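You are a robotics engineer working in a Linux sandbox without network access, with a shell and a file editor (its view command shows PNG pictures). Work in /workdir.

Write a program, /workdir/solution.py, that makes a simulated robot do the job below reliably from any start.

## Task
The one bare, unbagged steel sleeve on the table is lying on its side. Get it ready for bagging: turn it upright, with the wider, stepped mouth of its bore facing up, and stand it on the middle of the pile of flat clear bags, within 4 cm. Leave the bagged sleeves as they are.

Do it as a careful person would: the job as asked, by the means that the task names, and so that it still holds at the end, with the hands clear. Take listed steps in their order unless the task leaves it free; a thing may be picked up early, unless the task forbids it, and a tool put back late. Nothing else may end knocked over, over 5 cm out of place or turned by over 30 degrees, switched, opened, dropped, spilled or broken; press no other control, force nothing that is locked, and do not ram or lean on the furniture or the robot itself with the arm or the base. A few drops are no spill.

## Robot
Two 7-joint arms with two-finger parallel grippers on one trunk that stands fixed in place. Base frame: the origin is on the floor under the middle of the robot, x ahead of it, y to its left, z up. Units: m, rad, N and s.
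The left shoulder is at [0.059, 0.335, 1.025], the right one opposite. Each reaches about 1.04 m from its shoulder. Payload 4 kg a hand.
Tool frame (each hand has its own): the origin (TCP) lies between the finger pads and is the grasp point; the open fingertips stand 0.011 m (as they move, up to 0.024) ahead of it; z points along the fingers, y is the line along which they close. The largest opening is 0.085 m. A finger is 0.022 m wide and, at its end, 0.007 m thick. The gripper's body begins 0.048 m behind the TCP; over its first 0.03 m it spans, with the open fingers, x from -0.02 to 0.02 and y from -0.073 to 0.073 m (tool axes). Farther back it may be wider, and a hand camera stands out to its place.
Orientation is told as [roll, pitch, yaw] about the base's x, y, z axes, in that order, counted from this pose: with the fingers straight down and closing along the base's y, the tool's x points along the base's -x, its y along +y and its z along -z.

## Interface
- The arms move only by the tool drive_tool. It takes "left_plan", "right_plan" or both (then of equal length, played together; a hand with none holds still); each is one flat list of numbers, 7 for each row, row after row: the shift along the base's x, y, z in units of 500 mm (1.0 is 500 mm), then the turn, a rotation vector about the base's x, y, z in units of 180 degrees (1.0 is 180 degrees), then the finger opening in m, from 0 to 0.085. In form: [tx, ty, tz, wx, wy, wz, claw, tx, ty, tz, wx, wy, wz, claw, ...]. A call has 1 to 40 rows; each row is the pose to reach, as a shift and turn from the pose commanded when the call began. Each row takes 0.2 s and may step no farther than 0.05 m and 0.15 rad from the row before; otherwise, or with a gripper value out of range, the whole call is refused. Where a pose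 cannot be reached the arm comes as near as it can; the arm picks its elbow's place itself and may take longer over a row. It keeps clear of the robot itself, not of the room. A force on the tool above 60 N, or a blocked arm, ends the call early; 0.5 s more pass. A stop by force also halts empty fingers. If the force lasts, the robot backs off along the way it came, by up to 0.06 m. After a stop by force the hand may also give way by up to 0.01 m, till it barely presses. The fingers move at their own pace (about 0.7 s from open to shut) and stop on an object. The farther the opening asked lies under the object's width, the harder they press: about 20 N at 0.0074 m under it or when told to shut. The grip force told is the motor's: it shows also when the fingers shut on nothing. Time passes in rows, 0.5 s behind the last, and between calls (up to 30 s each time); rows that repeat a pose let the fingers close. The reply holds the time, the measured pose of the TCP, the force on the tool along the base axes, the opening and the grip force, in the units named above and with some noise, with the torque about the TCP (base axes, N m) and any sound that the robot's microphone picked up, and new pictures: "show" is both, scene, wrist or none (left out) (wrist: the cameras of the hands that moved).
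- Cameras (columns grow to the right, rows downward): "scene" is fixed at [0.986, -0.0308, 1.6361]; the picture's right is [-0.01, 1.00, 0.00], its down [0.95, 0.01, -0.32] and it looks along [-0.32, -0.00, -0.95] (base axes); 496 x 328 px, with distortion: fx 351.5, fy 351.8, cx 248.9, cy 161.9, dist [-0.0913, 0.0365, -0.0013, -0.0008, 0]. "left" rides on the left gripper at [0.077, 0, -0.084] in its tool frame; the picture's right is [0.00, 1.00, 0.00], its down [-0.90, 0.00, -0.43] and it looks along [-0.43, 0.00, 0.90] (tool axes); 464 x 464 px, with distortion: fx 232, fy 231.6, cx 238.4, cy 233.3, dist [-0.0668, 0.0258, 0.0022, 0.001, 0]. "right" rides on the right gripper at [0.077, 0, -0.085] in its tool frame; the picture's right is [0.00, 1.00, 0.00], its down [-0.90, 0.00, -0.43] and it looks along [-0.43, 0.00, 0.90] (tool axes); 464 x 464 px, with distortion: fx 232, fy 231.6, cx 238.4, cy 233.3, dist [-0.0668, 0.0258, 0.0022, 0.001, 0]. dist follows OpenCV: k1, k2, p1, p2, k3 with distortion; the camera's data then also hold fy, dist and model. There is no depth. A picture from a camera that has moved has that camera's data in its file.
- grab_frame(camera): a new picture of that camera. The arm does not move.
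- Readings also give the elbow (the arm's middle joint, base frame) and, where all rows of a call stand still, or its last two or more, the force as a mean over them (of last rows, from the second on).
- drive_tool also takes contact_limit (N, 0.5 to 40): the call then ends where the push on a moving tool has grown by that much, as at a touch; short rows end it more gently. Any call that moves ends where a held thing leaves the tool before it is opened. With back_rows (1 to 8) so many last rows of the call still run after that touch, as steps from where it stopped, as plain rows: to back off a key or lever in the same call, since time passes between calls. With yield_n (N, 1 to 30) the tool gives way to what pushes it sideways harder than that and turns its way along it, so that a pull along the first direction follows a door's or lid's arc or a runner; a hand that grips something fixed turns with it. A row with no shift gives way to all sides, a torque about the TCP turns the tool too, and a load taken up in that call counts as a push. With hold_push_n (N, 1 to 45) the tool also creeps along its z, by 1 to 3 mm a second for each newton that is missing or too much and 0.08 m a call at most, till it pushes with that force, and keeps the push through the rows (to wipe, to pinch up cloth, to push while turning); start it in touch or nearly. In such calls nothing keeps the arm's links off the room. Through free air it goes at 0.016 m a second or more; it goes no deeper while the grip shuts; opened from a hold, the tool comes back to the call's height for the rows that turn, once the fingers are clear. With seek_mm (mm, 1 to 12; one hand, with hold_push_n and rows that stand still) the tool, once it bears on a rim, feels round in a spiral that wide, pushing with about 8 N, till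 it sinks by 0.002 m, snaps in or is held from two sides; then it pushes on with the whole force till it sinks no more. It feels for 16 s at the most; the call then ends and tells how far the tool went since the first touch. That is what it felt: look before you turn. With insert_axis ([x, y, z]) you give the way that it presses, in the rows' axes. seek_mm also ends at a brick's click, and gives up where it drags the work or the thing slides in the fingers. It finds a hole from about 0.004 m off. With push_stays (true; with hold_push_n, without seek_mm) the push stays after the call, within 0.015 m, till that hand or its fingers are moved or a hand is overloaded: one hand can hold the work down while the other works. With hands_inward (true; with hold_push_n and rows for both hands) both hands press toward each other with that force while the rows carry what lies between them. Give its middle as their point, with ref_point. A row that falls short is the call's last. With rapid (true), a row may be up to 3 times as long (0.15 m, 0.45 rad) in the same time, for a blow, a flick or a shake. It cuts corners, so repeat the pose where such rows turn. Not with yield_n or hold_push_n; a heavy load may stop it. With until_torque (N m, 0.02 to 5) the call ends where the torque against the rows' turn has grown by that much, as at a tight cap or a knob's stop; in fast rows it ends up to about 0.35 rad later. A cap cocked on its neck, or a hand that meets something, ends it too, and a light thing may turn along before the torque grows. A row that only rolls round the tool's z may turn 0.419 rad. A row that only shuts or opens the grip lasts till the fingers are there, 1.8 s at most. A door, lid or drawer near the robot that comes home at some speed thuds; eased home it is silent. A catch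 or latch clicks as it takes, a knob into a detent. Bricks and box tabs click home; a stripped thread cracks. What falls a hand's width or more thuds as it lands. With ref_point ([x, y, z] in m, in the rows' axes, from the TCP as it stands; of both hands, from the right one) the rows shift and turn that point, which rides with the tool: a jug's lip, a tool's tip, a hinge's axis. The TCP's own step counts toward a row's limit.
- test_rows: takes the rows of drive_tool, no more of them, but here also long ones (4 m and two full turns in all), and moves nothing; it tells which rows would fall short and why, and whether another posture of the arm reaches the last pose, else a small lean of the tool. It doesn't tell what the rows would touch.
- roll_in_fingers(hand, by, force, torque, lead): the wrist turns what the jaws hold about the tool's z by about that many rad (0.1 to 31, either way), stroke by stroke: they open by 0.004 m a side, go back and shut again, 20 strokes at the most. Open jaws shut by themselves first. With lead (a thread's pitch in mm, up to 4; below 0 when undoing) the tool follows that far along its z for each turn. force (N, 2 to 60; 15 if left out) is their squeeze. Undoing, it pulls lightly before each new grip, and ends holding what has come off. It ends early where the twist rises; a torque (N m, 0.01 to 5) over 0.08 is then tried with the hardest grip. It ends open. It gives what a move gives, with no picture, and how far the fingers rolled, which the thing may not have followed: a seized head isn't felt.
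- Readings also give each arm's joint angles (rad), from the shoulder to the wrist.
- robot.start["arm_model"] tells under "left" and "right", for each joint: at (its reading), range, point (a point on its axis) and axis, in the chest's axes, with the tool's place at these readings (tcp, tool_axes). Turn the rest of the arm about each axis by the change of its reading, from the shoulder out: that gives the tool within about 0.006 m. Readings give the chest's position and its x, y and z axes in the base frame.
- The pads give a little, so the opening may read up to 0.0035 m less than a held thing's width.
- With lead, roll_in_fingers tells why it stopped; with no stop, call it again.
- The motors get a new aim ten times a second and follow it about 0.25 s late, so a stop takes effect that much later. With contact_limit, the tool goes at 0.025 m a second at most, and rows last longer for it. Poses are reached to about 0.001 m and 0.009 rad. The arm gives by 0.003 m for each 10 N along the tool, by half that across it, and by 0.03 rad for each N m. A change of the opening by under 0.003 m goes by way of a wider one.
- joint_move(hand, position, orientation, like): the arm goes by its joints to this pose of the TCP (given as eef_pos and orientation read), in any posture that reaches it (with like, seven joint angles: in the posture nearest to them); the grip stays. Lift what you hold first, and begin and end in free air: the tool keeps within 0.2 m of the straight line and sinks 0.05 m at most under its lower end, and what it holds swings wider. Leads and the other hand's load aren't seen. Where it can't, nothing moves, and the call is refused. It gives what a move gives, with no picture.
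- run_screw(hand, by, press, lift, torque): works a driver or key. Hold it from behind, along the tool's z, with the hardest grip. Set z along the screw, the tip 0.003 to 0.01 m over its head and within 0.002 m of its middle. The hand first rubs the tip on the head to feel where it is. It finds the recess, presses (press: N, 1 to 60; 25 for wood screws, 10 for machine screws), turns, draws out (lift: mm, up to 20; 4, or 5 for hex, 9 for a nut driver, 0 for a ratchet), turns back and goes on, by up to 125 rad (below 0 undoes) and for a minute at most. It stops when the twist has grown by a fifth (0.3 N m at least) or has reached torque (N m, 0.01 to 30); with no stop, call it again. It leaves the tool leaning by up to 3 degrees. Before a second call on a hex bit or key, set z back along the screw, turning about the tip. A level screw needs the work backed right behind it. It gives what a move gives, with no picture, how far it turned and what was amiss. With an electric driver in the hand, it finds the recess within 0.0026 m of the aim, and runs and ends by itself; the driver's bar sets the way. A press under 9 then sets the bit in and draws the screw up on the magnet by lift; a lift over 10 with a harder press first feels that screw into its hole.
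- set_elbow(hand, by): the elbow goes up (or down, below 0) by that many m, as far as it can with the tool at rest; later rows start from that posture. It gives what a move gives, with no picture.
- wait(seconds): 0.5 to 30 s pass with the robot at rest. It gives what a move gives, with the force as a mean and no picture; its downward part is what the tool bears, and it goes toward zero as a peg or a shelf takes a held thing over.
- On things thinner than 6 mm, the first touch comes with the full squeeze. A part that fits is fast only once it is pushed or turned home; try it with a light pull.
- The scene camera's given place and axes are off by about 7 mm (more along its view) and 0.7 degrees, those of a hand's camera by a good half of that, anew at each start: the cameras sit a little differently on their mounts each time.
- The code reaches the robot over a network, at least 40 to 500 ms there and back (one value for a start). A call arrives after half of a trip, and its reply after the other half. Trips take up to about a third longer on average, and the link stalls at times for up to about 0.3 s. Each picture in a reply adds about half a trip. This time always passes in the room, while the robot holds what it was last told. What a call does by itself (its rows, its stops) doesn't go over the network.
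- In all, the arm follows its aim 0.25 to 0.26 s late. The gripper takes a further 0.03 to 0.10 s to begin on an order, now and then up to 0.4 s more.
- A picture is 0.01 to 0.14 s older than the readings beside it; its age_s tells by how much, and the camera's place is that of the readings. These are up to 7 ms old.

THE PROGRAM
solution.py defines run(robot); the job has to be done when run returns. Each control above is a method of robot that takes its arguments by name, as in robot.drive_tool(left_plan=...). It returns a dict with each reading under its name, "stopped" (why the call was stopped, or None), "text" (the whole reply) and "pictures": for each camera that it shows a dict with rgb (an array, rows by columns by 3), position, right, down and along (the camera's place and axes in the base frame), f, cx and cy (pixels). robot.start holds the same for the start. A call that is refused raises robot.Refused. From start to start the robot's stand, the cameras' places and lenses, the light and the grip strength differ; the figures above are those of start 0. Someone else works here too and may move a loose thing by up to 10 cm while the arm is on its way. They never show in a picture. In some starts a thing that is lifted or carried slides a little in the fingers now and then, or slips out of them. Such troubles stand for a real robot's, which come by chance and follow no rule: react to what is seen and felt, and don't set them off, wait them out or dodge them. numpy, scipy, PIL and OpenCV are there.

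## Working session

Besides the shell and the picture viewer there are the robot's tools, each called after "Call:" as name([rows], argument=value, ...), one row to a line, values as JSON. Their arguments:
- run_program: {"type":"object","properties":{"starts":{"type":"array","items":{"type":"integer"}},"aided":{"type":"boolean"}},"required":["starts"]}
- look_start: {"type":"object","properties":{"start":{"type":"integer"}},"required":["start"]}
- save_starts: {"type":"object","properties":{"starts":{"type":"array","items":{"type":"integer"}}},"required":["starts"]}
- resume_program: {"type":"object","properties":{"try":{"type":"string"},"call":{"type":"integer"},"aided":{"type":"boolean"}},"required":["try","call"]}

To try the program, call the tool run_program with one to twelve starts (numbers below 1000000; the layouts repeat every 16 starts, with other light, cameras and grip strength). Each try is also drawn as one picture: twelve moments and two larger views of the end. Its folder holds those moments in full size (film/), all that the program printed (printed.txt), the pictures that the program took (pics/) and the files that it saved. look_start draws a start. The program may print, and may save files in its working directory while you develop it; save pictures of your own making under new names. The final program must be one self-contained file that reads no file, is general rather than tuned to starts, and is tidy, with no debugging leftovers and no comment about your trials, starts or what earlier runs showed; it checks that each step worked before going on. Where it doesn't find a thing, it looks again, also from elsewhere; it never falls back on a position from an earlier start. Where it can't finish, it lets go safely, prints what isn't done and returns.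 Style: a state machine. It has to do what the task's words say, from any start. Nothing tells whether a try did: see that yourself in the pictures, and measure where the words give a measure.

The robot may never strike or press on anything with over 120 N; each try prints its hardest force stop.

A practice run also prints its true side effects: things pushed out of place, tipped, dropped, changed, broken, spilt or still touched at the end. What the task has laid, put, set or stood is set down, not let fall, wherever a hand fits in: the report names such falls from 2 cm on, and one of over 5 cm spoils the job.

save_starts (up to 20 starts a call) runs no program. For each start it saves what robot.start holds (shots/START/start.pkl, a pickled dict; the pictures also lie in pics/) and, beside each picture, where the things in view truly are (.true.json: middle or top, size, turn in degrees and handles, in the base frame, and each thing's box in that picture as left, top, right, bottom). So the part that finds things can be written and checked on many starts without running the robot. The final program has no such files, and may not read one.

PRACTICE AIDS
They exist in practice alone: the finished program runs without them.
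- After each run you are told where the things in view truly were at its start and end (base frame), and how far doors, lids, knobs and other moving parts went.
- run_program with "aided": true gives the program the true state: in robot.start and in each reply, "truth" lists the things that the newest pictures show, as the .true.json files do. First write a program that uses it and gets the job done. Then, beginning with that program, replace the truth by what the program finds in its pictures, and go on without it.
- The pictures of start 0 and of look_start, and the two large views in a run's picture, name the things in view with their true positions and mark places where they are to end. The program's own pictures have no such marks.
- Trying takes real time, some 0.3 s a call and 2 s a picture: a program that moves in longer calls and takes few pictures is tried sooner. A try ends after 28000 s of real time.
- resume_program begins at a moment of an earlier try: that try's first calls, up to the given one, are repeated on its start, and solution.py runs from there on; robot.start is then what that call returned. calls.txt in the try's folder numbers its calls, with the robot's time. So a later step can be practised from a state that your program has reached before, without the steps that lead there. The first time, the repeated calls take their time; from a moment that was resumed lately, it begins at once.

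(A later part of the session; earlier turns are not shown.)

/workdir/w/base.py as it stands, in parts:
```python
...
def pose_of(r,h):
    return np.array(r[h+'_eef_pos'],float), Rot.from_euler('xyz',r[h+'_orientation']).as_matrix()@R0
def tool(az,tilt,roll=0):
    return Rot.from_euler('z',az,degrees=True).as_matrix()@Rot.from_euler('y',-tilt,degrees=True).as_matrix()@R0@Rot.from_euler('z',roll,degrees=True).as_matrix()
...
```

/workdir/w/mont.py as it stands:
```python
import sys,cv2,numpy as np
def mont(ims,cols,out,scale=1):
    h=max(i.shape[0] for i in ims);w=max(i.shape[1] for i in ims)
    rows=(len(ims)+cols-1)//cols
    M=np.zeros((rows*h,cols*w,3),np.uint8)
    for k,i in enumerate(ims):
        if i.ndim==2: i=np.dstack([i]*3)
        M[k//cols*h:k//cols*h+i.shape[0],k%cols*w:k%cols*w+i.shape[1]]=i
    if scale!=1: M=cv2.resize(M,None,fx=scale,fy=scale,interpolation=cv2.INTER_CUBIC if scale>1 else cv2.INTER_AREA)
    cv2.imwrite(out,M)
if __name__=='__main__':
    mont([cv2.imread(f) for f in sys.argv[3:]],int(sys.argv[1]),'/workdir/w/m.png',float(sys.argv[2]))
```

View /workdir/w/m.png

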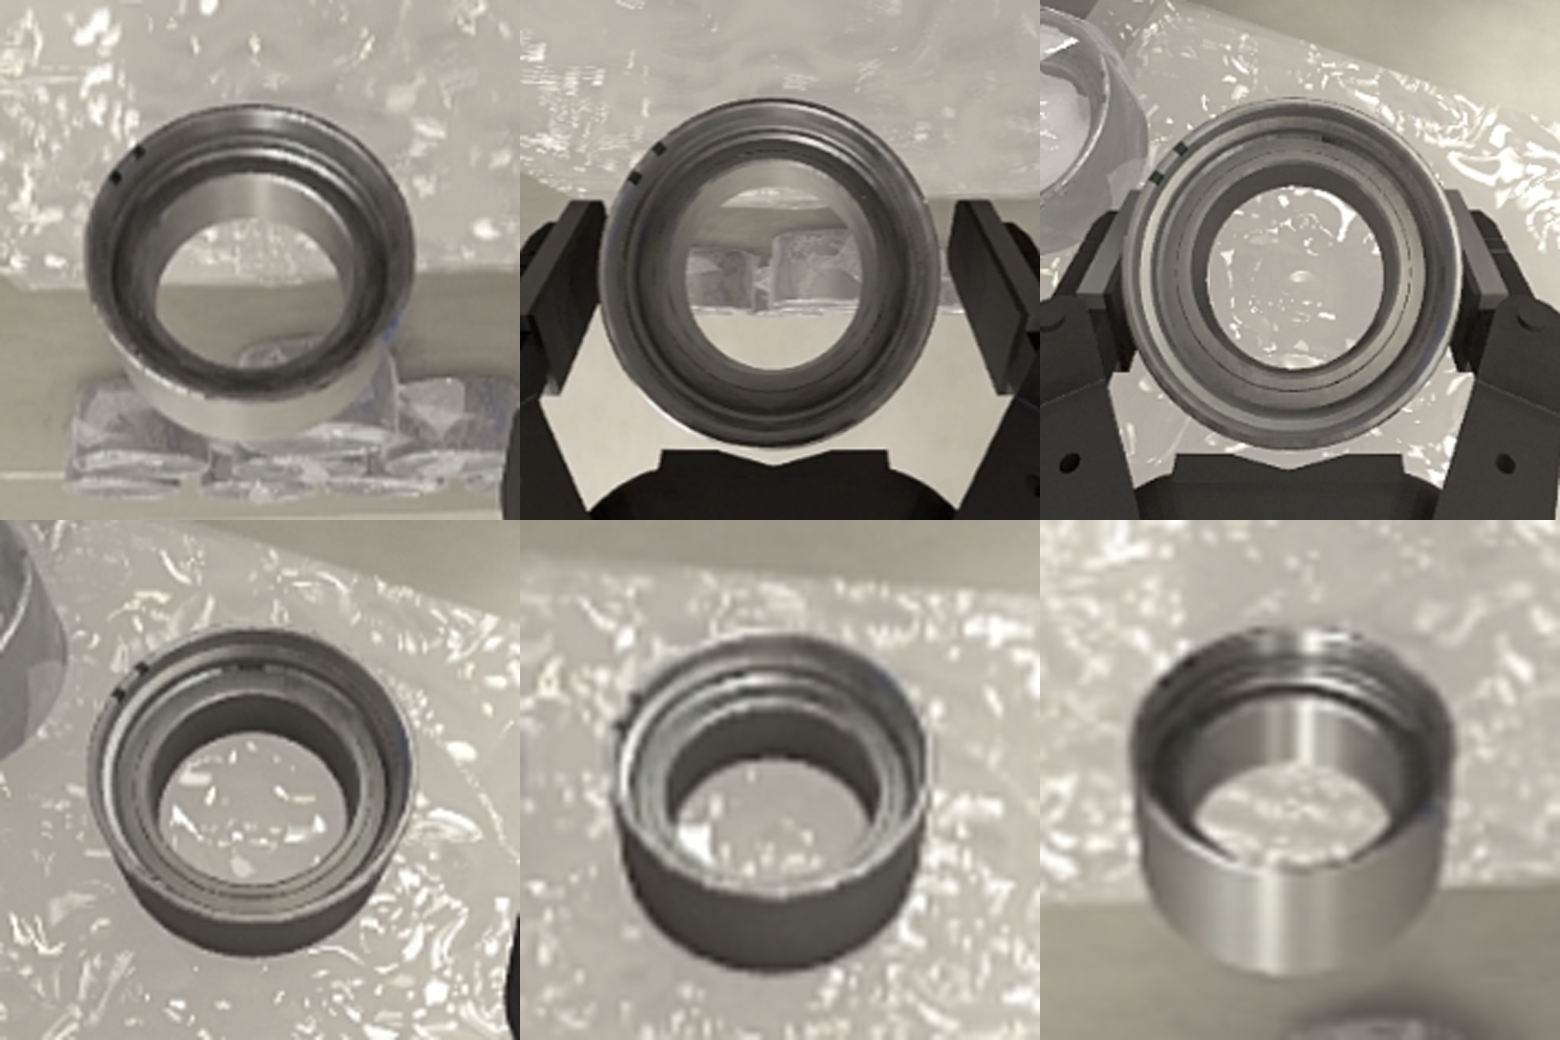

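```bash
cd /workdir/w; cat > v0.py <<'EOF'
import numpy as np, cv2, itertools
from scipy.spatial.transform import Rotation
from base import pose_of
def unit(v):
    return v/(np.linalg.norm(v,axis=-1,keepdims=True)+1e-12)
class View:
    def __init__(self,p):
        self.p=p; self.rgb=np.asarray(p['rgb'])
        self.position=np.array(p['position'],float); self.axes=np.array([p['right'],p['down'],p['along']],float)
        grey=np.log(self.rgb.astype(np.float32).mean(2)+20)
        grey=cv2.GaussianBlur(grey,(0,0),0.7)
        gx=cv2.Scharr(grey,-1,1,0)/32; gy=cv2.Scharr(grey,-1,0,1)/32
        size=np.hypot(gx,gy)+1e-6
        rows,cols=np.indices(grey.shape,np.float32)
        crest=np.ones(grey.shape,bool)
        for s in (-1,1): crest&=size>=cv2.remap(size,cols+s*gx/size,rows+s*gy/size,cv2.INTER_LINEAR)
        w=crest/(size**2+0.025**2)
        self.edges=np.dstack([w*(gx*gx-gy*gy),w*2*gx*gy]); self.f={}
    def field(self,blur):
        if blur not in self.f:
            f=cv2.GaussianBlur(self.edges,(0,0),blur)*(2.5*blur)
            self.f[blur]=f/np.maximum(1,np.linalg.norm(f,axis=2,keepdims=True))
        return self.f[blur]
    def project(self,X):
        d=(X-self.position)@self.axes.T
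        z=np.maximum(d[...,2],1e-3);x=d[...,0]/z;y=d[...,1]/z;p=self.p
        k1,k2,p1,p2,k3=p['dist'];r=x*x+y*y;g=1+r*(k1+r*(k2+k3*r))
        return np.stack([p['cx']+p['f']*(x*g+2*p1*x*y+p2*(r+2*x*x)),p['cy']+p['fy']*(y*g+p1*(r+2*y*y)+2*p2*x*y)],-1)
    def sample(self,im,px):
        return cv2.remap(im,px.astype(np.float32),None,cv2.INTER_LINEAR)
    def support(self,P,T,blur):
        a=self.project(P); t=unit(self.project(P+1e-3*T)-a)
        f=self.sample(self.field(blur),a)
        return -(f[...,0]*(t[...,0]**2-t[...,1]**2)+2*f[...,1]*t[...,0]*t[...,1])
def tips(o=0.0495,zt=0.011):
    P=[];T=[]
    for s in (-1,1):
        c=np.array([[0.011,s*o,-0.012],[0.011,s*o,zt],[0.011,s*0.0425,zt],[-0.011,s*0.0425,zt],[-0.011,s*0.0425,-0.02]])
        for a,b in zip(c,c[1:]):
            for t in np.linspace(0.1,0.9,8): P.append(a+t*(b-a));T.append(unit(b-a))
    return np.array(P),np.array(T)
def grid(*a): return np.stack(np.meshgrid(*a,indexing='ij'),-1).reshape(-1,len(a))
def calib(r,h,**k):
    v=View(r['pictures'][h]); t,R=pose_of(r,h); P,T=tips(**k)
    best=np.zeros(3)
    for span,n,blur in ((0.014,15,2.5),(0.002,7,1.2),(0.0006,7,0.8)):
        a=np.linspace(-span,span,n); D=best+grid(a,a,a)
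        s=v.support(t+(P-D[:,None])@R.T,T@R.T,blur).mean(1); best=D[s.argmax()]
    return best,s.max()
EOF
python3 -c "
from v0 import *; import pickle; from mont import mont
np.set_printoptions(precision=1,suppress=True)
for o in (0.0485,0.0495,0.0505,0.0515):
    print(o,np.mean([calib(pickle.load(open(f'../shots/{s}/start.pkl','rb')),'left',o=o)[1] for s in range(8)]))
A=[];ims=[]
for s in range(12):
    d=pickle.load(open(f'../shots/{s}/start.pkl','rb')); L=pickle.load(open(f'../runs/004_start{s}/log.pkl','rb'))
    o=[calib(r,'left') for r in (d,L[0],L[1],L[10])]+[calib(d,'right')]
    print(s,*[f'{b*1000} {q:.2f}' for b,q in o]); A+=[o[0][0],o[-1][0]]
    if s<3:
        v=View(d['pictures']['left']);t,R=pose_of(d,'left');im=cv2.resize(v.rgb[:,:,::-1],None,fx=4,fy=4)
        for u in v.project(t+(tips()[0]-o[0][0])@R.T): cv2.circle(im,(int(u[0]*4+2),int(u[1]*4+2)),2,(0,0,255),-1)
        ims.append(im[1000:1420,350:1550])
print(np.mean(A,0)*1000,np.std(A,0)*1000)
mont(ims[:2],1,'m.png',0.8)
"
```

```text
0.0485 0.5240462583200712
0.0495 0.5041616625055518
0.0505 0.4955638495655943
0.0515 0.4572348922745735
0 [-4.  -0.5  4. ] 0.53 [-4.2 -0.2  3.9] 0.55 [-3.8 -0.2  3.8] 0.55 [-4.2 -1.8  3.3] 0.55 [0.7 4.  5.3] 0.50
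1 [-2.9 -0.7  5.8] 0.51 [-2.7 -0.9  6. ] 0.57 [-2.2 -0.7  5.9] 0.58 [-2.4  0.   5.9] 0.53 [-3.1  2.5 11.9] 0.46
2 [ 6.  -0.9 -2.9] 0.52 [ 5.8 -1.1 -3.1] 0.54 [ 6.5 -1.3 -2.3] 0.57 [ 6.5 -2.5 -3.4] 0.54 [ 4.7  0.7 -4.5] 0.45
3 [ 2.3 -0.5  9.3] 0.45 [ 2.9 -0.7  7.8] 0.49 [ 2.7 -0.9  8.9] 0.50 [1.3 0.5 7.3] 0.52 [-2.2  4.5  3.3] 0.46
4 [-4.   0.9  5.3] 0.45 [-4.   0.9  6. ] 0.55 [-3.7  0.9  5.9] 0.55 [-3.8 -0.2  5.1] 0.50 [-7.3  4.9 10.7] 0.41
5 [ 5.8  2.  -4.9] 0.64 [ 6.   1.8 -1.8] 0.57 [ 6.3  2.  -2.1] 0.60 [ 5.5  2.  -3.1] 0.53 [-2.  -0.2  5.9] 0.46
6 [-2.2 -2.   7.8] 0.39 [-2.2 -2.2  8.6] 0.53 [-2.2 -2.5  8.2] 0.54 [-2.5 -3.3  7.6] 0.52 [-2.9  0.   4.6] 0.52
7 [ 4.5 -3.8  2.2] 0.54 [ 4.3 -3.8  1.9] 0.57 [ 4.3 -3.5  1.9] 0.61 [ 2.9 -3.1  0. ] 0.56 [ 2.  -0.2  4. ] 0.46
8 [ 0.9  2.7 -0.9] 0.55 [1.1 3.1 0.2] 0.56 [1.1 3.1 0.6] 0.58 [1.5 3.1 0.5] 0.59 [-2.9  0.9 12.4] 0.48
9 [-3.3  1.8  7.7] 0.53 [-2.9  2.   7.3] 0.53 [-2.7  1.8  7.3] 0.54 [-2.7  1.1  7.1] 0.53 [0.9 6.2 1.4] 0.51
10 [ 0.  -2.2  6.4] 0.48 [ 0.  -2.4  6.4] 0.51 [ 0.2 -2.7  6.1] 0.50 [-1.3 -2.7  5.1] 0.46 [ 0.5  0.2 -0.1] 0.53
11 [ 2.7  3.3 -6.7] 0.57 [ 4.   3.1 -3.8] 0.54 [ 4.5  3.1 -4.1] 0.55 [ 3.5  1.3 -5.1] 0.52 [-3.5  0.9  3.1] 0.68
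[-0.4  1.   3.8] [3.4 2.3 5.1]
```

View /workdir/w/m.png

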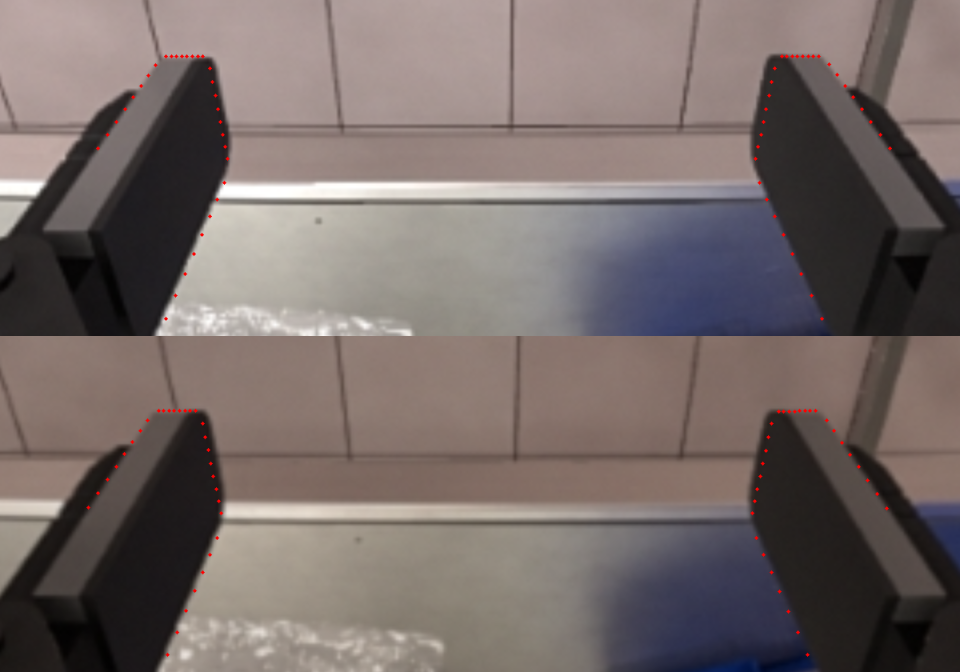

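```bash
cd /workdir/w; python3 - <<'EOF'
s=open('v0.py').read()
s=s.replace("grey=np.log(self.rgb.astype(np.float32).mean(2)+20)","grey=self.rgb.astype(np.float32).mean(2)")
s=s.replace("w=crest/(size**2+0.025**2)","w=crest/(size**2+(0.025*(grey+20))**2)")
open('v0.py','w').write(s)
EOF
cat > scan.py <<'EOF'
from v0 import *; import pickle; from mont import mont
np.set_printoptions(precision=1,suppress=True)
ang=np.linspace(0,2*np.pi,72,endpoint=False)
def ring(u):
    a=unit(np.cross(u,[0.1,0.9,0.3]));b=np.cross(u,a)
    return np.outer(np.cos(ang),a)+np.outer(np.sin(ang),b),-np.outer(np.sin(ang),a)+np.outer(np.cos(ang),b)
rs=np.arange(0.018,0.037,0.00025);hs=np.arange(-0.021,0.021,0.0005)
acc={}; D={}
for s in range(11):
    L=pickle.load(open(f'../runs/004_start{s}/log.pkl','rb'))
    off=calib(L[1],'left')[0]; out=[]
    for k in (0,1,2,8,9,10):
        r=L[k];v=View(r['pictures']['left']);t,R=pose_of(r,'left');v.position+=R@off
        tt=[x for x in r['truth'] if x['name']=='bare steel sleeve'][0];c=np.array(tt['centre'])
        u=np.array([0,0,1.]) if k>5 else -np.array([np.cos(np.radians(-13)),np.sin(np.radians(-13)),0])
        N,T=ring(u)
        P0=c+0.034*N+0.017*u;P1=c+0.034*N-0.0165*u;vis=((v.position-P1)*N).sum(1)>0
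        P=np.vstack([P0,P1[vis]]);TT=np.vstack([T,T[vis]])
        best=np.zeros(3)
        for span,n,blur in ((0.004,9,1.2),(0.001,7,0.8)):
            a=np.linspace(-span,span,n); G=best+grid(a,a,a)
            sc=v.support(P+G[:,None],TT,blur).mean(1); best=G[sc.argmax()]
        out.append(best@R*1000); D.setdefault(k,[]).append(best@R*1000)
        G=grid(rs,hs);P=c+best+G[:,0,None,None]*N+G[:,1,None,None]*u
        acc[k]=acc.get(k,0)+v.support(P,T,0.8).mean(1).reshape(len(rs),len(hs))/11
for k in D: print(k,np.median(D[k],0),np.std(D[k],0))
acc['all']=sum(acc.values())/6
from scipy.ndimage import maximum_filter
A=acc['all']
for i,j in zip(*np.where((A==maximum_filter(A,5))&(A>0.14))): print(round(rs[i]*1000,1),round(hs[j]*1000,1),round(A[i,j],2),[round(float(a[i,j]),2) for a in acc.values()])
mont([cv2.resize(np.clip(a*400,0,255).astype(np.uint8),None,fx=4,fy=3,interpolation=0) for a in acc.values()],4,'m.png')
EOF
python3 scan.py
```

```text
0 [ 0.2 -0.3  4.3] [1.3 0.8 0.4]
1 [ 0.5 -0.4  3.9] [0.4 0.3 0.4]
2 [ 0.3 -0.5  3.6] [0.9 0.5 0.8]
8 [-1.3 -0.2  4.1] [0.7 0.8 0.5]
9 [-1.6 -0.9  5.7] [0.6 1.  0.5]
10 [-1.  -1.   6.1] [1.1 1.4 0.5]
22.0 17.0 0.3 [0.13, 0.34, 0.31, 0.45, 0.32, 0.25, 0.3]
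22.8 -15.5 0.43 [0.18, 0.44, 0.46, 0.53, 0.58, 0.38, 0.43]
23.3 5.0 0.51 [0.6, 0.69, 0.43, 0.26, 0.58, 0.52, 0.51]
25.0 9.0 0.41 [0.42, 0.46, 0.31, 0.56, 0.45, 0.29, 0.41]
25.5 1.5 0.5 [0.37, 0.52, 0.33, 0.58, 0.67, 0.52, 0.5]
25.5 12.5 0.39 [0.21, 0.54, 0.4, 0.33, 0.47, 0.37, 0.39]
27.8 13.5 0.47 [0.25, 0.42, 0.59, 0.55, 0.63, 0.37, 0.47]
29.0 20.5 0.37 [0.21, 0.36, 0.38, 0.49, 0.43, 0.37, 0.37]
30.3 10.5 0.52 [0.23, 0.4, 0.64, 0.64, 0.65, 0.58, 0.52]
30.5 4.0 0.51 [0.18, 0.63, 0.67, 0.53, 0.62, 0.42, 0.51]
32.0 11.0 0.43 [0.16, 0.46, 0.43, 0.46, 0.54, 0.52, 0.43]
33.8 17.5 0.68 [0.6, 0.77, 0.72, 0.63, 0.68, 0.67, 0.68]
34.3 -15.5 0.45 [0.27, 0.41, 0.42, 0.39, 0.59, 0.59, 0.45]
35.5 -8.0 0.47 [0.3, 0.42, 0.57, 0.48, 0.51, 0.5, 0.47]
36.0 6.0 0.33 [0.14, 0.24, 0.41, 0.44, 0.41, 0.36, 0.33]
36.8 1.0 0.32 [0.07, 0.32, 0.33, 0.42, 0.43, 0.36, 0.32]
```

```bash
mkdir -p /workdir/src; cd /workdir/src; cat > p0_head.py <<'EOF'
"""Stand the bare steel sleeve, stepped mouth up, on the middle of the pile of clear bags.

The sleeve is found by fitting its outline to the edges in the pictures. A leaning hand grips it
across its diameter and rolls half a turn, which brings it upright; where one grip cannot do that,
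the sleeve is laid down and gripped anew. Poses are 4 x 4 matrices in the base frame, and a
sleeve's z axis points out of its stepped mouth. Units are m, rad and N.
"""
import itertools
from collections import namedtuple

import cv2
import numpy as np
from scipy.ndimage import maximum_filter1d
from scipy.spatial import ConvexHull
from scipy.spatial.transform import Rotation

# The work. Circles on the sleeve are (radius, height along its axis).
RADIUS, LENGTH = 0.034, 0.035
OUTER_CIRCLES = ((0.0338, 0.0172), (0.034, -0.0165))
INNER_CIRCLES = ((0.023, -0.016), (0.0232, 0.0045), (0.0303, 0.0105))
APERTURES = ((0.023, -0.0165), (0.023, 0.0045), (0.032, 0.0175))
PILE_SIZE = np.array([0.170, 0.224])
BAGGED_RADIUS, BAGGED_HEIGHT = 0.036, 0.040
CRATE_HEIGHT = 0.115
NOMINAL_BENCH_HEIGHT = 0.767
WORK_AREA = ((0.55, 1.20), (-0.55, 0.55))

UP = np.array([0.0, 0.0, 1.0])
FINGERS_DOWN = np.diag([-1.0, 1.0, -1.0])
OPEN = 0.085


# ---------------------------------------------------------------------------------- geometry

def norm(v):
    return np.linalg.norm(v, axis=-1)


def unit(v):
    return v / (norm(v)[..., None] + 1e-12)


def dot(a, b):
    return np.sum(a * b, axis=-1)


def grid(*axes):
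    return np.stack(np.meshgrid(*axes, indexing="ij"), axis=-1).reshape(-1, len(axes))


def heading(yaw):
    return np.stack([np.cos(yaw), np.sin(yaw), np.zeros_like(yaw)], axis=-1)


def make_pose(rotation, position=(0, 0, 0)):
    pose = np.eye(4)
    pose[:3, :3], pose[:3, 3] = rotation, position
    return pose


def turn(axis, angle):
    return Rotation.from_euler(axis, angle).as_matrix()


def shifted(pose, shift):
    return make_pose(pose[:3, :3], pose[:3, 3] + shift)


def transform(poses, points):
    return points @ np.swapaxes(poses[..., :3, :3], -1, -2) + poses[..., None, :3, 3]


def turn_between(a, b):
    return Rotation.from_matrix(b[:3, :3] @ a[:3, :3].T).as_rotvec()


def sleeve_pose(centre, axis):
    y = unit(np.cross(UP, axis)) if abs(axis[2]) < 0.999 else unit(np.cross(axis, [1.0, 0, 0]))
    return make_pose(np.column_stack([np.cross(y, axis), y, axis]), centre)


def stands(sleeve):
    return abs(sleeve[2, 2]) > 0.7


def centre_height(standing):
    return LENGTH / 2 if standing else RADIUS


def hand_boxes(opening):
    """Boxes (x, y and z ranges in the tool frame) that enclose the hand."""
    pad = opening / 2
    tip = np.interp(opening, (0.035, 0.068, OPEN), (0.023, 0.018, 0.011))
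    boxes = [((-0.020, 0.020), (-0.040, 0.040), (-0.100, -0.048)),      # palm
             ((-0.036, 0.036), (-0.036, 0.036), (-0.200, -0.100)),      # wrist
             ((0.064, 0.092), (-0.015, 0.015), (-0.113, -0.086)),       # camera
             ((0.036, 0.082), (-0.047, 0.047), (-0.165, -0.137)),       # wrist sensor
             ((-0.053, -0.030), (-0.016, 0.016), (-0.118, -0.083))]     # connector
    for side in (-1, 1):
        boxes.append(((-0.011, 0.011), (side * pad, side * (pad + 0.012)), (tip - 0.037, tip)))
        boxes.append(((-0.018, 0.018), (side * pad, side * (pad + 0.031)), (-0.092, tip - 0.039)))
    return boxes


EOF
cat > p1_vision.py <<'EOF'
# ------------------------------------------------------------------------------------ vision

Sighting = namedtuple("Sighting", "score pose")


class View:
    """A picture with its camera model; `hide` masks what the robot itself covers."""

    def __init__(self, picture):
        self.lens = picture
        self.rgb = np.asarray(picture["rgb"], np.float32)
        self.grey = self.rgb.mean(axis=2)
        self.pose = make_pose(np.column_stack([picture[k] for k in ("right", "down", "along")]),
                              picture["position"])
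        self.clear = np.ones_like(self.grey)
        self.edge_maps = {}

    @property
    def eye(self):
        return self.pose[:3, 3]

    def project(self, points):
        local = ((points - self.eye) @ self.pose[:3, :3]).astype(np.float32)
        depth = np.maximum(local[..., 2], 1e-3)
        x, y = np.clip(local[..., 0] / depth, -3, 3), np.clip(local[..., 1] / depth, -3, 3)
        k1, k2, p1, p2, k3 = map(float, self.lens.get("dist", np.zeros(5)))
        r2 = np.minimum(x * x + y * y, 2.5)
        gain = 1 + r2 * (k1 + r2 * (k2 + r2 * k3))
        u = x * gain + 2 * p1 * x * y + p2 * (r2 + 2 * x * x)
        v = y * gain + 2 * p2 * x * y + p1 * (r2 + 2 * y * y)
        return np.stack([self.lens["cx"] + self.lens["f"] * u,
                         self.lens["cy"] + self.lens.get("fy", self.lens["f"]) * v], axis=-1)

    def pixels_per_metre(self, point):
        return self.lens["f"] / max((point - self.eye) @ self.pose[:3, 2], 0.05)

    def hide(self, corners):
        cv2.fillConvexPoly(self.clear, cv2.convexHull(self.project(corners).astype(np.int32)), 0)

    def edge_map(self, blur):
        """Thin edges as vectors of twice their direction, spread over about `blur` pixels."""
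        blur = 0.8 * 1.25 ** round(np.log(max(blur, 0.8) / 0.8) / np.log(1.25))
        if blur not in self.edge_maps:
            smoothing = max(0.7, 0.35 * blur)
            grey = cv2.GaussianBlur(self.grey, (0, 0), smoothing)
            gx, gy = cv2.Scharr(grey, -1, 1, 0) / 32, cv2.Scharr(grey, -1, 0, 1) / 32
            slope = np.hypot(gx, gy) + 1e-6
            rows, cols = np.indices(grey.shape, np.float32)
            weight = 1 / (slope ** 2 + (0.0175 * (grey + 20) / smoothing) ** 2)
            for way in (-1, 1):
                weight *= slope >= cv2.remap(slope, cols + way * gx / slope,
                                             rows + way * gy / slope, cv2.INTER_LINEAR)
            edges = np.dstack([weight * (gx * gx - gy * gy), weight * 2 * gx * gy])
            edges = cv2.GaussianBlur(edges, (0, 0), blur) * 2.5 * blur
            self.edge_maps[blur] = edges / np.maximum(1, norm(edges))[..., None]
        return self.edge_maps[blur]

    def edge_support(self, points, strokes, blur):
        """How well the edges follow short strokes (-1 to 1), and their visible length in pixels."""
        pixels = self.project(points)
        step = (self.project(points + 0.1 * strokes) - pixels) * 10
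        du, dv = step[..., 0], step[..., 1]
        square = du * du + dv * dv + 1e-9
        edges = sample(self.edge_map(blur), pixels)
        support = (edges[..., 0] * (dv * dv - du * du) - edges[..., 1] * 2 * du * dv) / square
        return support, np.sqrt(square), sample(self.clear, pixels)


def sample(image, pixels):
    return cv2.remap(image, pixels.astype(np.float32), None, cv2.INTER_LINEAR)


def climb(rate, start, directions, tolerances):
    """Pattern search for the best `rate(trials, tolerance)`, coarse to fine."""
    moves = grid(*[(0, -1, 1)] * len(directions)) @ np.asarray(directions, float)
    best, score = np.asarray(start, float), 0.0
    for tolerance, stride in itertools.product(tolerances, (0.7, 0.35)):
        for _ in range(8):
            trials = best + moves * tolerance * stride
            scores = rate(trials, tolerance)
            best, score = trials[scores.argmax()], scores.max()
            if scores.argmax() == 0:
                break
    return best, score


def camera_error(view, tool):
    """The hand camera's offset from its given place (tool axes), from the open fingertips."""
    corners = np.array([[0.011, 0.0495, -0.016], [0.011, 0.0495, 0.007], [0.011, 0.0425, 0.007],
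                        [-0.011, 0.0425, 0.007], [-0.011, 0.0425, -0.024]])
    sides = [(a * flip, b * flip) for a, b in zip(corners, corners[1:])
             for flip in (np.array([1, 1, 1]), np.array([1, -1, 1]))]
    points = np.concatenate([np.linspace(a, b, 10)[1:-1] for a, b in sides])
    strokes = np.repeat([(b - a) / 9 for a, b in sides], 8, axis=0) @ tool[:3, :3].T

    def rate(offsets, tolerance):
        blur = tolerance * view.pixels_per_metre(tool[:3, 3])
        return view.edge_support(transform(tool, points - offsets[:, None]), strokes, blur)[0].mean(1)

    offsets = grid(*[np.linspace(-0.014, 0.014, 15)] * 3)
    best, score = climb(rate, offsets[rate(offsets, 0.0012).argmax()], 2 * np.eye(3), (0.0006, 0.0003))
    return best if score > 0.3 else np.zeros(3)


def outline(centres, axes, eye, count):
    """Points, strokes and visibility on each sleeve's circles and on its two flanks.

    The result is indexed [sleeve, curve, point], curves in the order outer, inner, flanks.
    """
    axes, sight = axes[:, None], (eye - centres)[:, None]
    eye_height = dot(sight, axes)
    sideways = sight - eye_height[..., None] * axes + 1e-7
    eye_radius, toward = norm(sideways), unit(sideways)
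    across = np.cross(axes, toward)
    angle = (np.arange(count) + 0.5) * 2 * np.pi / count
    cos, sin = np.cos(angle), np.sin(angle)
    radial = cos[:, None] * toward + sin[:, None] * across
    tangent = (cos[:, None] * across - sin[:, None] * toward) * 2 * np.pi / count
    curves = []
    for radius, height in OUTER_CIRCLES:
        seen = (eye_radius * cos > radius) | (eye_height / height > 1)
        curves.append((radius * radial + height * axes, radius * tangent, seen))
    for radius, height in INNER_CIRCLES:
        seen = np.abs(eye_height) > LENGTH / 2
        for bore, level in APERTURES:
            part = (level - height) / (eye_height - height + 1e-9)
            passes = np.hypot(radius * cos * (1 - part) + eye_radius * part, radius * sin * (1 - part))
            seen = seen & ((part <= 0) | (passes < bore + 0.001))
        curves.append((radius * radial + height * axes, radius * tangent, seen))
    graze = np.minimum(RADIUS / eye_radius, 1)[..., None]
    flank = graze * toward + np.sqrt(1 - graze ** 2) * np.sign(sin)[:, None] * across
    along = np.tile(np.linspace(-0.42, 0.42, count // 2), 2)[:, None] * LENGTH
    curves.append((RADIUS * flank + along * axes, np.repeat(axes, count, 1) * 2 * LENGTH / count,
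                   np.repeat(eye_radius > RADIUS, count, 1)))
    points, strokes, seen = (np.stack(part, axis=1) for part in zip(*curves))
    return points + centres[:, None, None], strokes, seen


def rate_sleeves(view, centres, axes, tolerance, count=48):
    """The share of each supposed sleeve's outline that the picture's edges bear out."""
    points, strokes, seen = outline(centres, axes, view.eye, count)
    flat = (len(centres), -1, 3)
    blur = tolerance * view.pixels_per_metre(centres.mean(axis=0))
    support, length, clear = view.edge_support(points.reshape(flat), strokes.reshape(flat), blur)
    length = length * seen.reshape(length.shape)
    return dot(support, length * clear) / (dot(length, 0.5 + 0.5 * clear) + 1e-6)


def fit_resting(view, centre, yaw, standing, free_height):
    """Refine a sleeve that stands (yaw 0: mouth up, pi: mouth down) or lies with its axis at yaw."""
    def axes(trials):
        return np.outer(np.cos(trials[:, 3]), UP) if standing else heading(trials[:, 3])

    directions = [[1, 0, 0, 0], [0, 1, 0, 0]]
    if free_height:
        directions.append([*(3 * unit(centre - view.eye)), 0])
    if not standing:
        directions.append([0, 0, 0, 1 / RADIUS])
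    best, score = climb(lambda trials, tolerance: rate_sleeves(view, trials[:, :3], axes(trials), tolerance),
                        [*centre, yaw], directions, (0.003, 0.0015, 0.0008))
    return Sighting(score, sleeve_pose(best[:3], axes(best[None])[0]))


def find_sleeves(view, area, bench, standing, limit, free_height=False):
    """The best matches for a standing or a lying sleeve within an area of the bench."""
    places = grid(*[np.arange(low, high, 0.006) for low, high in area], [bench + centre_height(standing)])
    pixels = view.project(places[None])
    blur = 0.0035 * view.pixels_per_metre(places.mean(axis=0))
    busy = cv2.GaussianBlur(norm(view.edge_map(blur)), (0, 0), 5 * blur) * view.clear
    places = places[sample(busy * ~blue_mask(view), pixels)[0] > 0.1]
    if not len(places):
        return []
    yaws = np.array([0, np.pi]) if standing else np.arange(24) * np.pi / 12
    axes = np.outer(np.cos(yaws), UP) if standing else heading(yaws)
    scores = np.array([rate_sleeves(view, places, np.tile(axis, (len(places), 1)), 0.0035, 16)
                       for axis in axes])
    found = []
    while len(found) < limit and scores.max() > 0.15:
        row, column = np.unravel_index(scores.argmax(), scores.shape)
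        found.append(max((fit_resting(view, places[column], yaws[row] + flip, standing, free_height)
                          for flip in (0, np.pi)), key=lambda sighting: sighting.score))
        alike = np.abs(axes @ axes[row]) > 0.8
        scores[np.ix_(alike, norm(places - places[column]) < 0.03)] = 0
    return sorted(found, key=lambda sighting: -sighting.score)


def blue_mask(view):
    red, green, blue = np.moveaxis(view.rgb, 2, 0)
    return (blue > 2.2 * red + 15) & (blue > 1.4 * green)


EOF
cat > /workdir/w/lib.py <<'EOF'
import sys,glob,pickle,json,time
sys.path.insert(0,'/workdir/w')
from mont import mont
exec(''.join(open(f).read() for f in sorted(glob.glob('/workdir/src/p[0-9]_*.py'))))
np.set_printoptions(precision=3,suppress=True,linewidth=200)
def tool_of(r,h): return make_pose(turn('xyz',r[h+'_orientation'])@FINGERS_DOWN,r[h+'_eef_pos'])
def shot(s):
    d=pickle.load(open(f'/workdir/shots/{s}/start.pkl','rb')); d['truth']=json.load(open(f'/workdir/shots/{s}/pics/000_scene.true.json'))['things']; return d
def tr(r,name='bare steel sleeve'):
    l=[x for x in r['truth'] if x['name']==name]; return l[0] if l else None
def hview(r,h,off):
    v=View(r['pictures'][h]);t=tool_of(r,h);v.pose=shifted(v.pose,t[:3,:3]@off)
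    B=hand_boxes(r[h+'_opening'])
    for b in B[:1]+B[5:]: v.hide(transform(t,grid(*b)))
    return v
def draw(v,poses,k=2,im=None,col=(0,0,255)):
    if im is None: im=cv2.resize((v.rgb[:,:,::-1]*(0.6+0.4*v.clear[...,None])).astype(np.uint8),None,fx=k,fy=k,interpolation=cv2.INTER_CUBIC)
    for P in poses:
        p,s,seen=outline(P[None,:3,3],P[None,:3,2],v.eye,32)
        for u in v.project(p[seen]): cv2.circle(im,(int(u[0]*k+k/2),int(u[1]*k+k/2)),1 if k>2 else 0,col,-1)
    return im
EOF
cd /workdir/w; python3 -c "
from lib import *
for s in range(16):
    d=shot(s);v=View(d['pictures']['scene']);t=time.time()
    F=find_sleeves(v,WORK_AREA,0.767,False,6);c=np.array(tr(d)['centre'])
    print(s,round(time.time()-t,1),[(round(float(f.score),2),np.round((f.pose[:2,3]-c[:2])*1000).astype(int).tolist(),int(np.degrees(np.arctan2(f.pose[1,2],f.pose[0,2])))) for f in F[:4]])
"
```

```text
0 3.4 [(0.54, [-234, -81], -89), (0.46, [-64, -487], -2), (0.45, [-164, 502], -1), (0.43, [-166, 127], 0)]
1 3.4 [(0.59, [-91, -629], -176), (0.56, [-2, -4], 166), (0.55, [-68, -490], -179), (0.5, [-261, 121], 87)]
2 3.1 [(0.44, [-71, -509], 3), (0.43, [40, 416], 18), (0.42, [-43, 340], 28), (0.42, [49, 379], 25)]
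3 3.7 [(0.57, [15, 5], 167), (0.56, [-221, 218], -90), (0.48, [-151, 100], 0), (0.47, [-221, 432], -88)]
4 3.8 [(0.69, [-83, -617], -178), (0.59, [-8, 13], -12), (0.55, [-139, -608], 178), (0.53, [-250, -23], -90)]
5 3.2 [(0.61, [-12, -3], -14), (0.53, [-260, -14], -91), (0.52, [-258, 178], 89), (0.51, [-83, -490], -4)]
6 3.1 [(0.55, [4, -9], 167), (0.51, [-220, -61], -85), (0.47, [-221, 130], -87), (0.44, [-49, -497], -2)]
7 3.5 [(0.55, [-306, -84], 91), (0.55, [-231, -80], 90), (0.54, [-69, -515], -173), (0.52, [-204, -80], 90)]
8 3.1 [(0.54, [2, -4], 167), (0.54, [-60, -496], 0), (0.49, [-261, 140], 89), (0.48, [-192, -50], -90)]
9 3.1 [(0.56, [-269, -51], 90), (0.5, [-201, -51], 90), (0.45, [-178, 453], -178), (0.42, [-174, -32], -179)]
10 3.2 [(0.56, [-313, 203], -90), (0.55, [-238, 204], -91), (0.51, [-141, -570], -10), (0.5, [-67, -479], 176)]
11 2.7 [(0.55, [-219, 224], 90), (0.52, [-192, 224], 89), (0.5, [-142, -561], -11), (0.5, [-1, 2], 166)]
12 3.3 [(0.56, [-23, 290], -159), (0.55, [-19, 4], -12), (0.52, [-193, -605], 178), (0.51, [-37, 326], -161)]
13 3.3 [(0.58, [-200, -113], 88), (0.56, [-68, -505], -178), (0.49, [-200, -303], -90), (0.49, [-139, 498], -170)]
14 3.3 [(0.66, [-86, -617], 1), (0.52, [-262, 215], 89), (0.51, [-80, 479], 28), (0.5, [-186, 210], 88)]
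15 3.1 [(0.53, [-2, 6], 166), (0.44, [-65, -482], 0), (0.4, [-180, -419], 0), (0.4, [124, 451], -157)]
```

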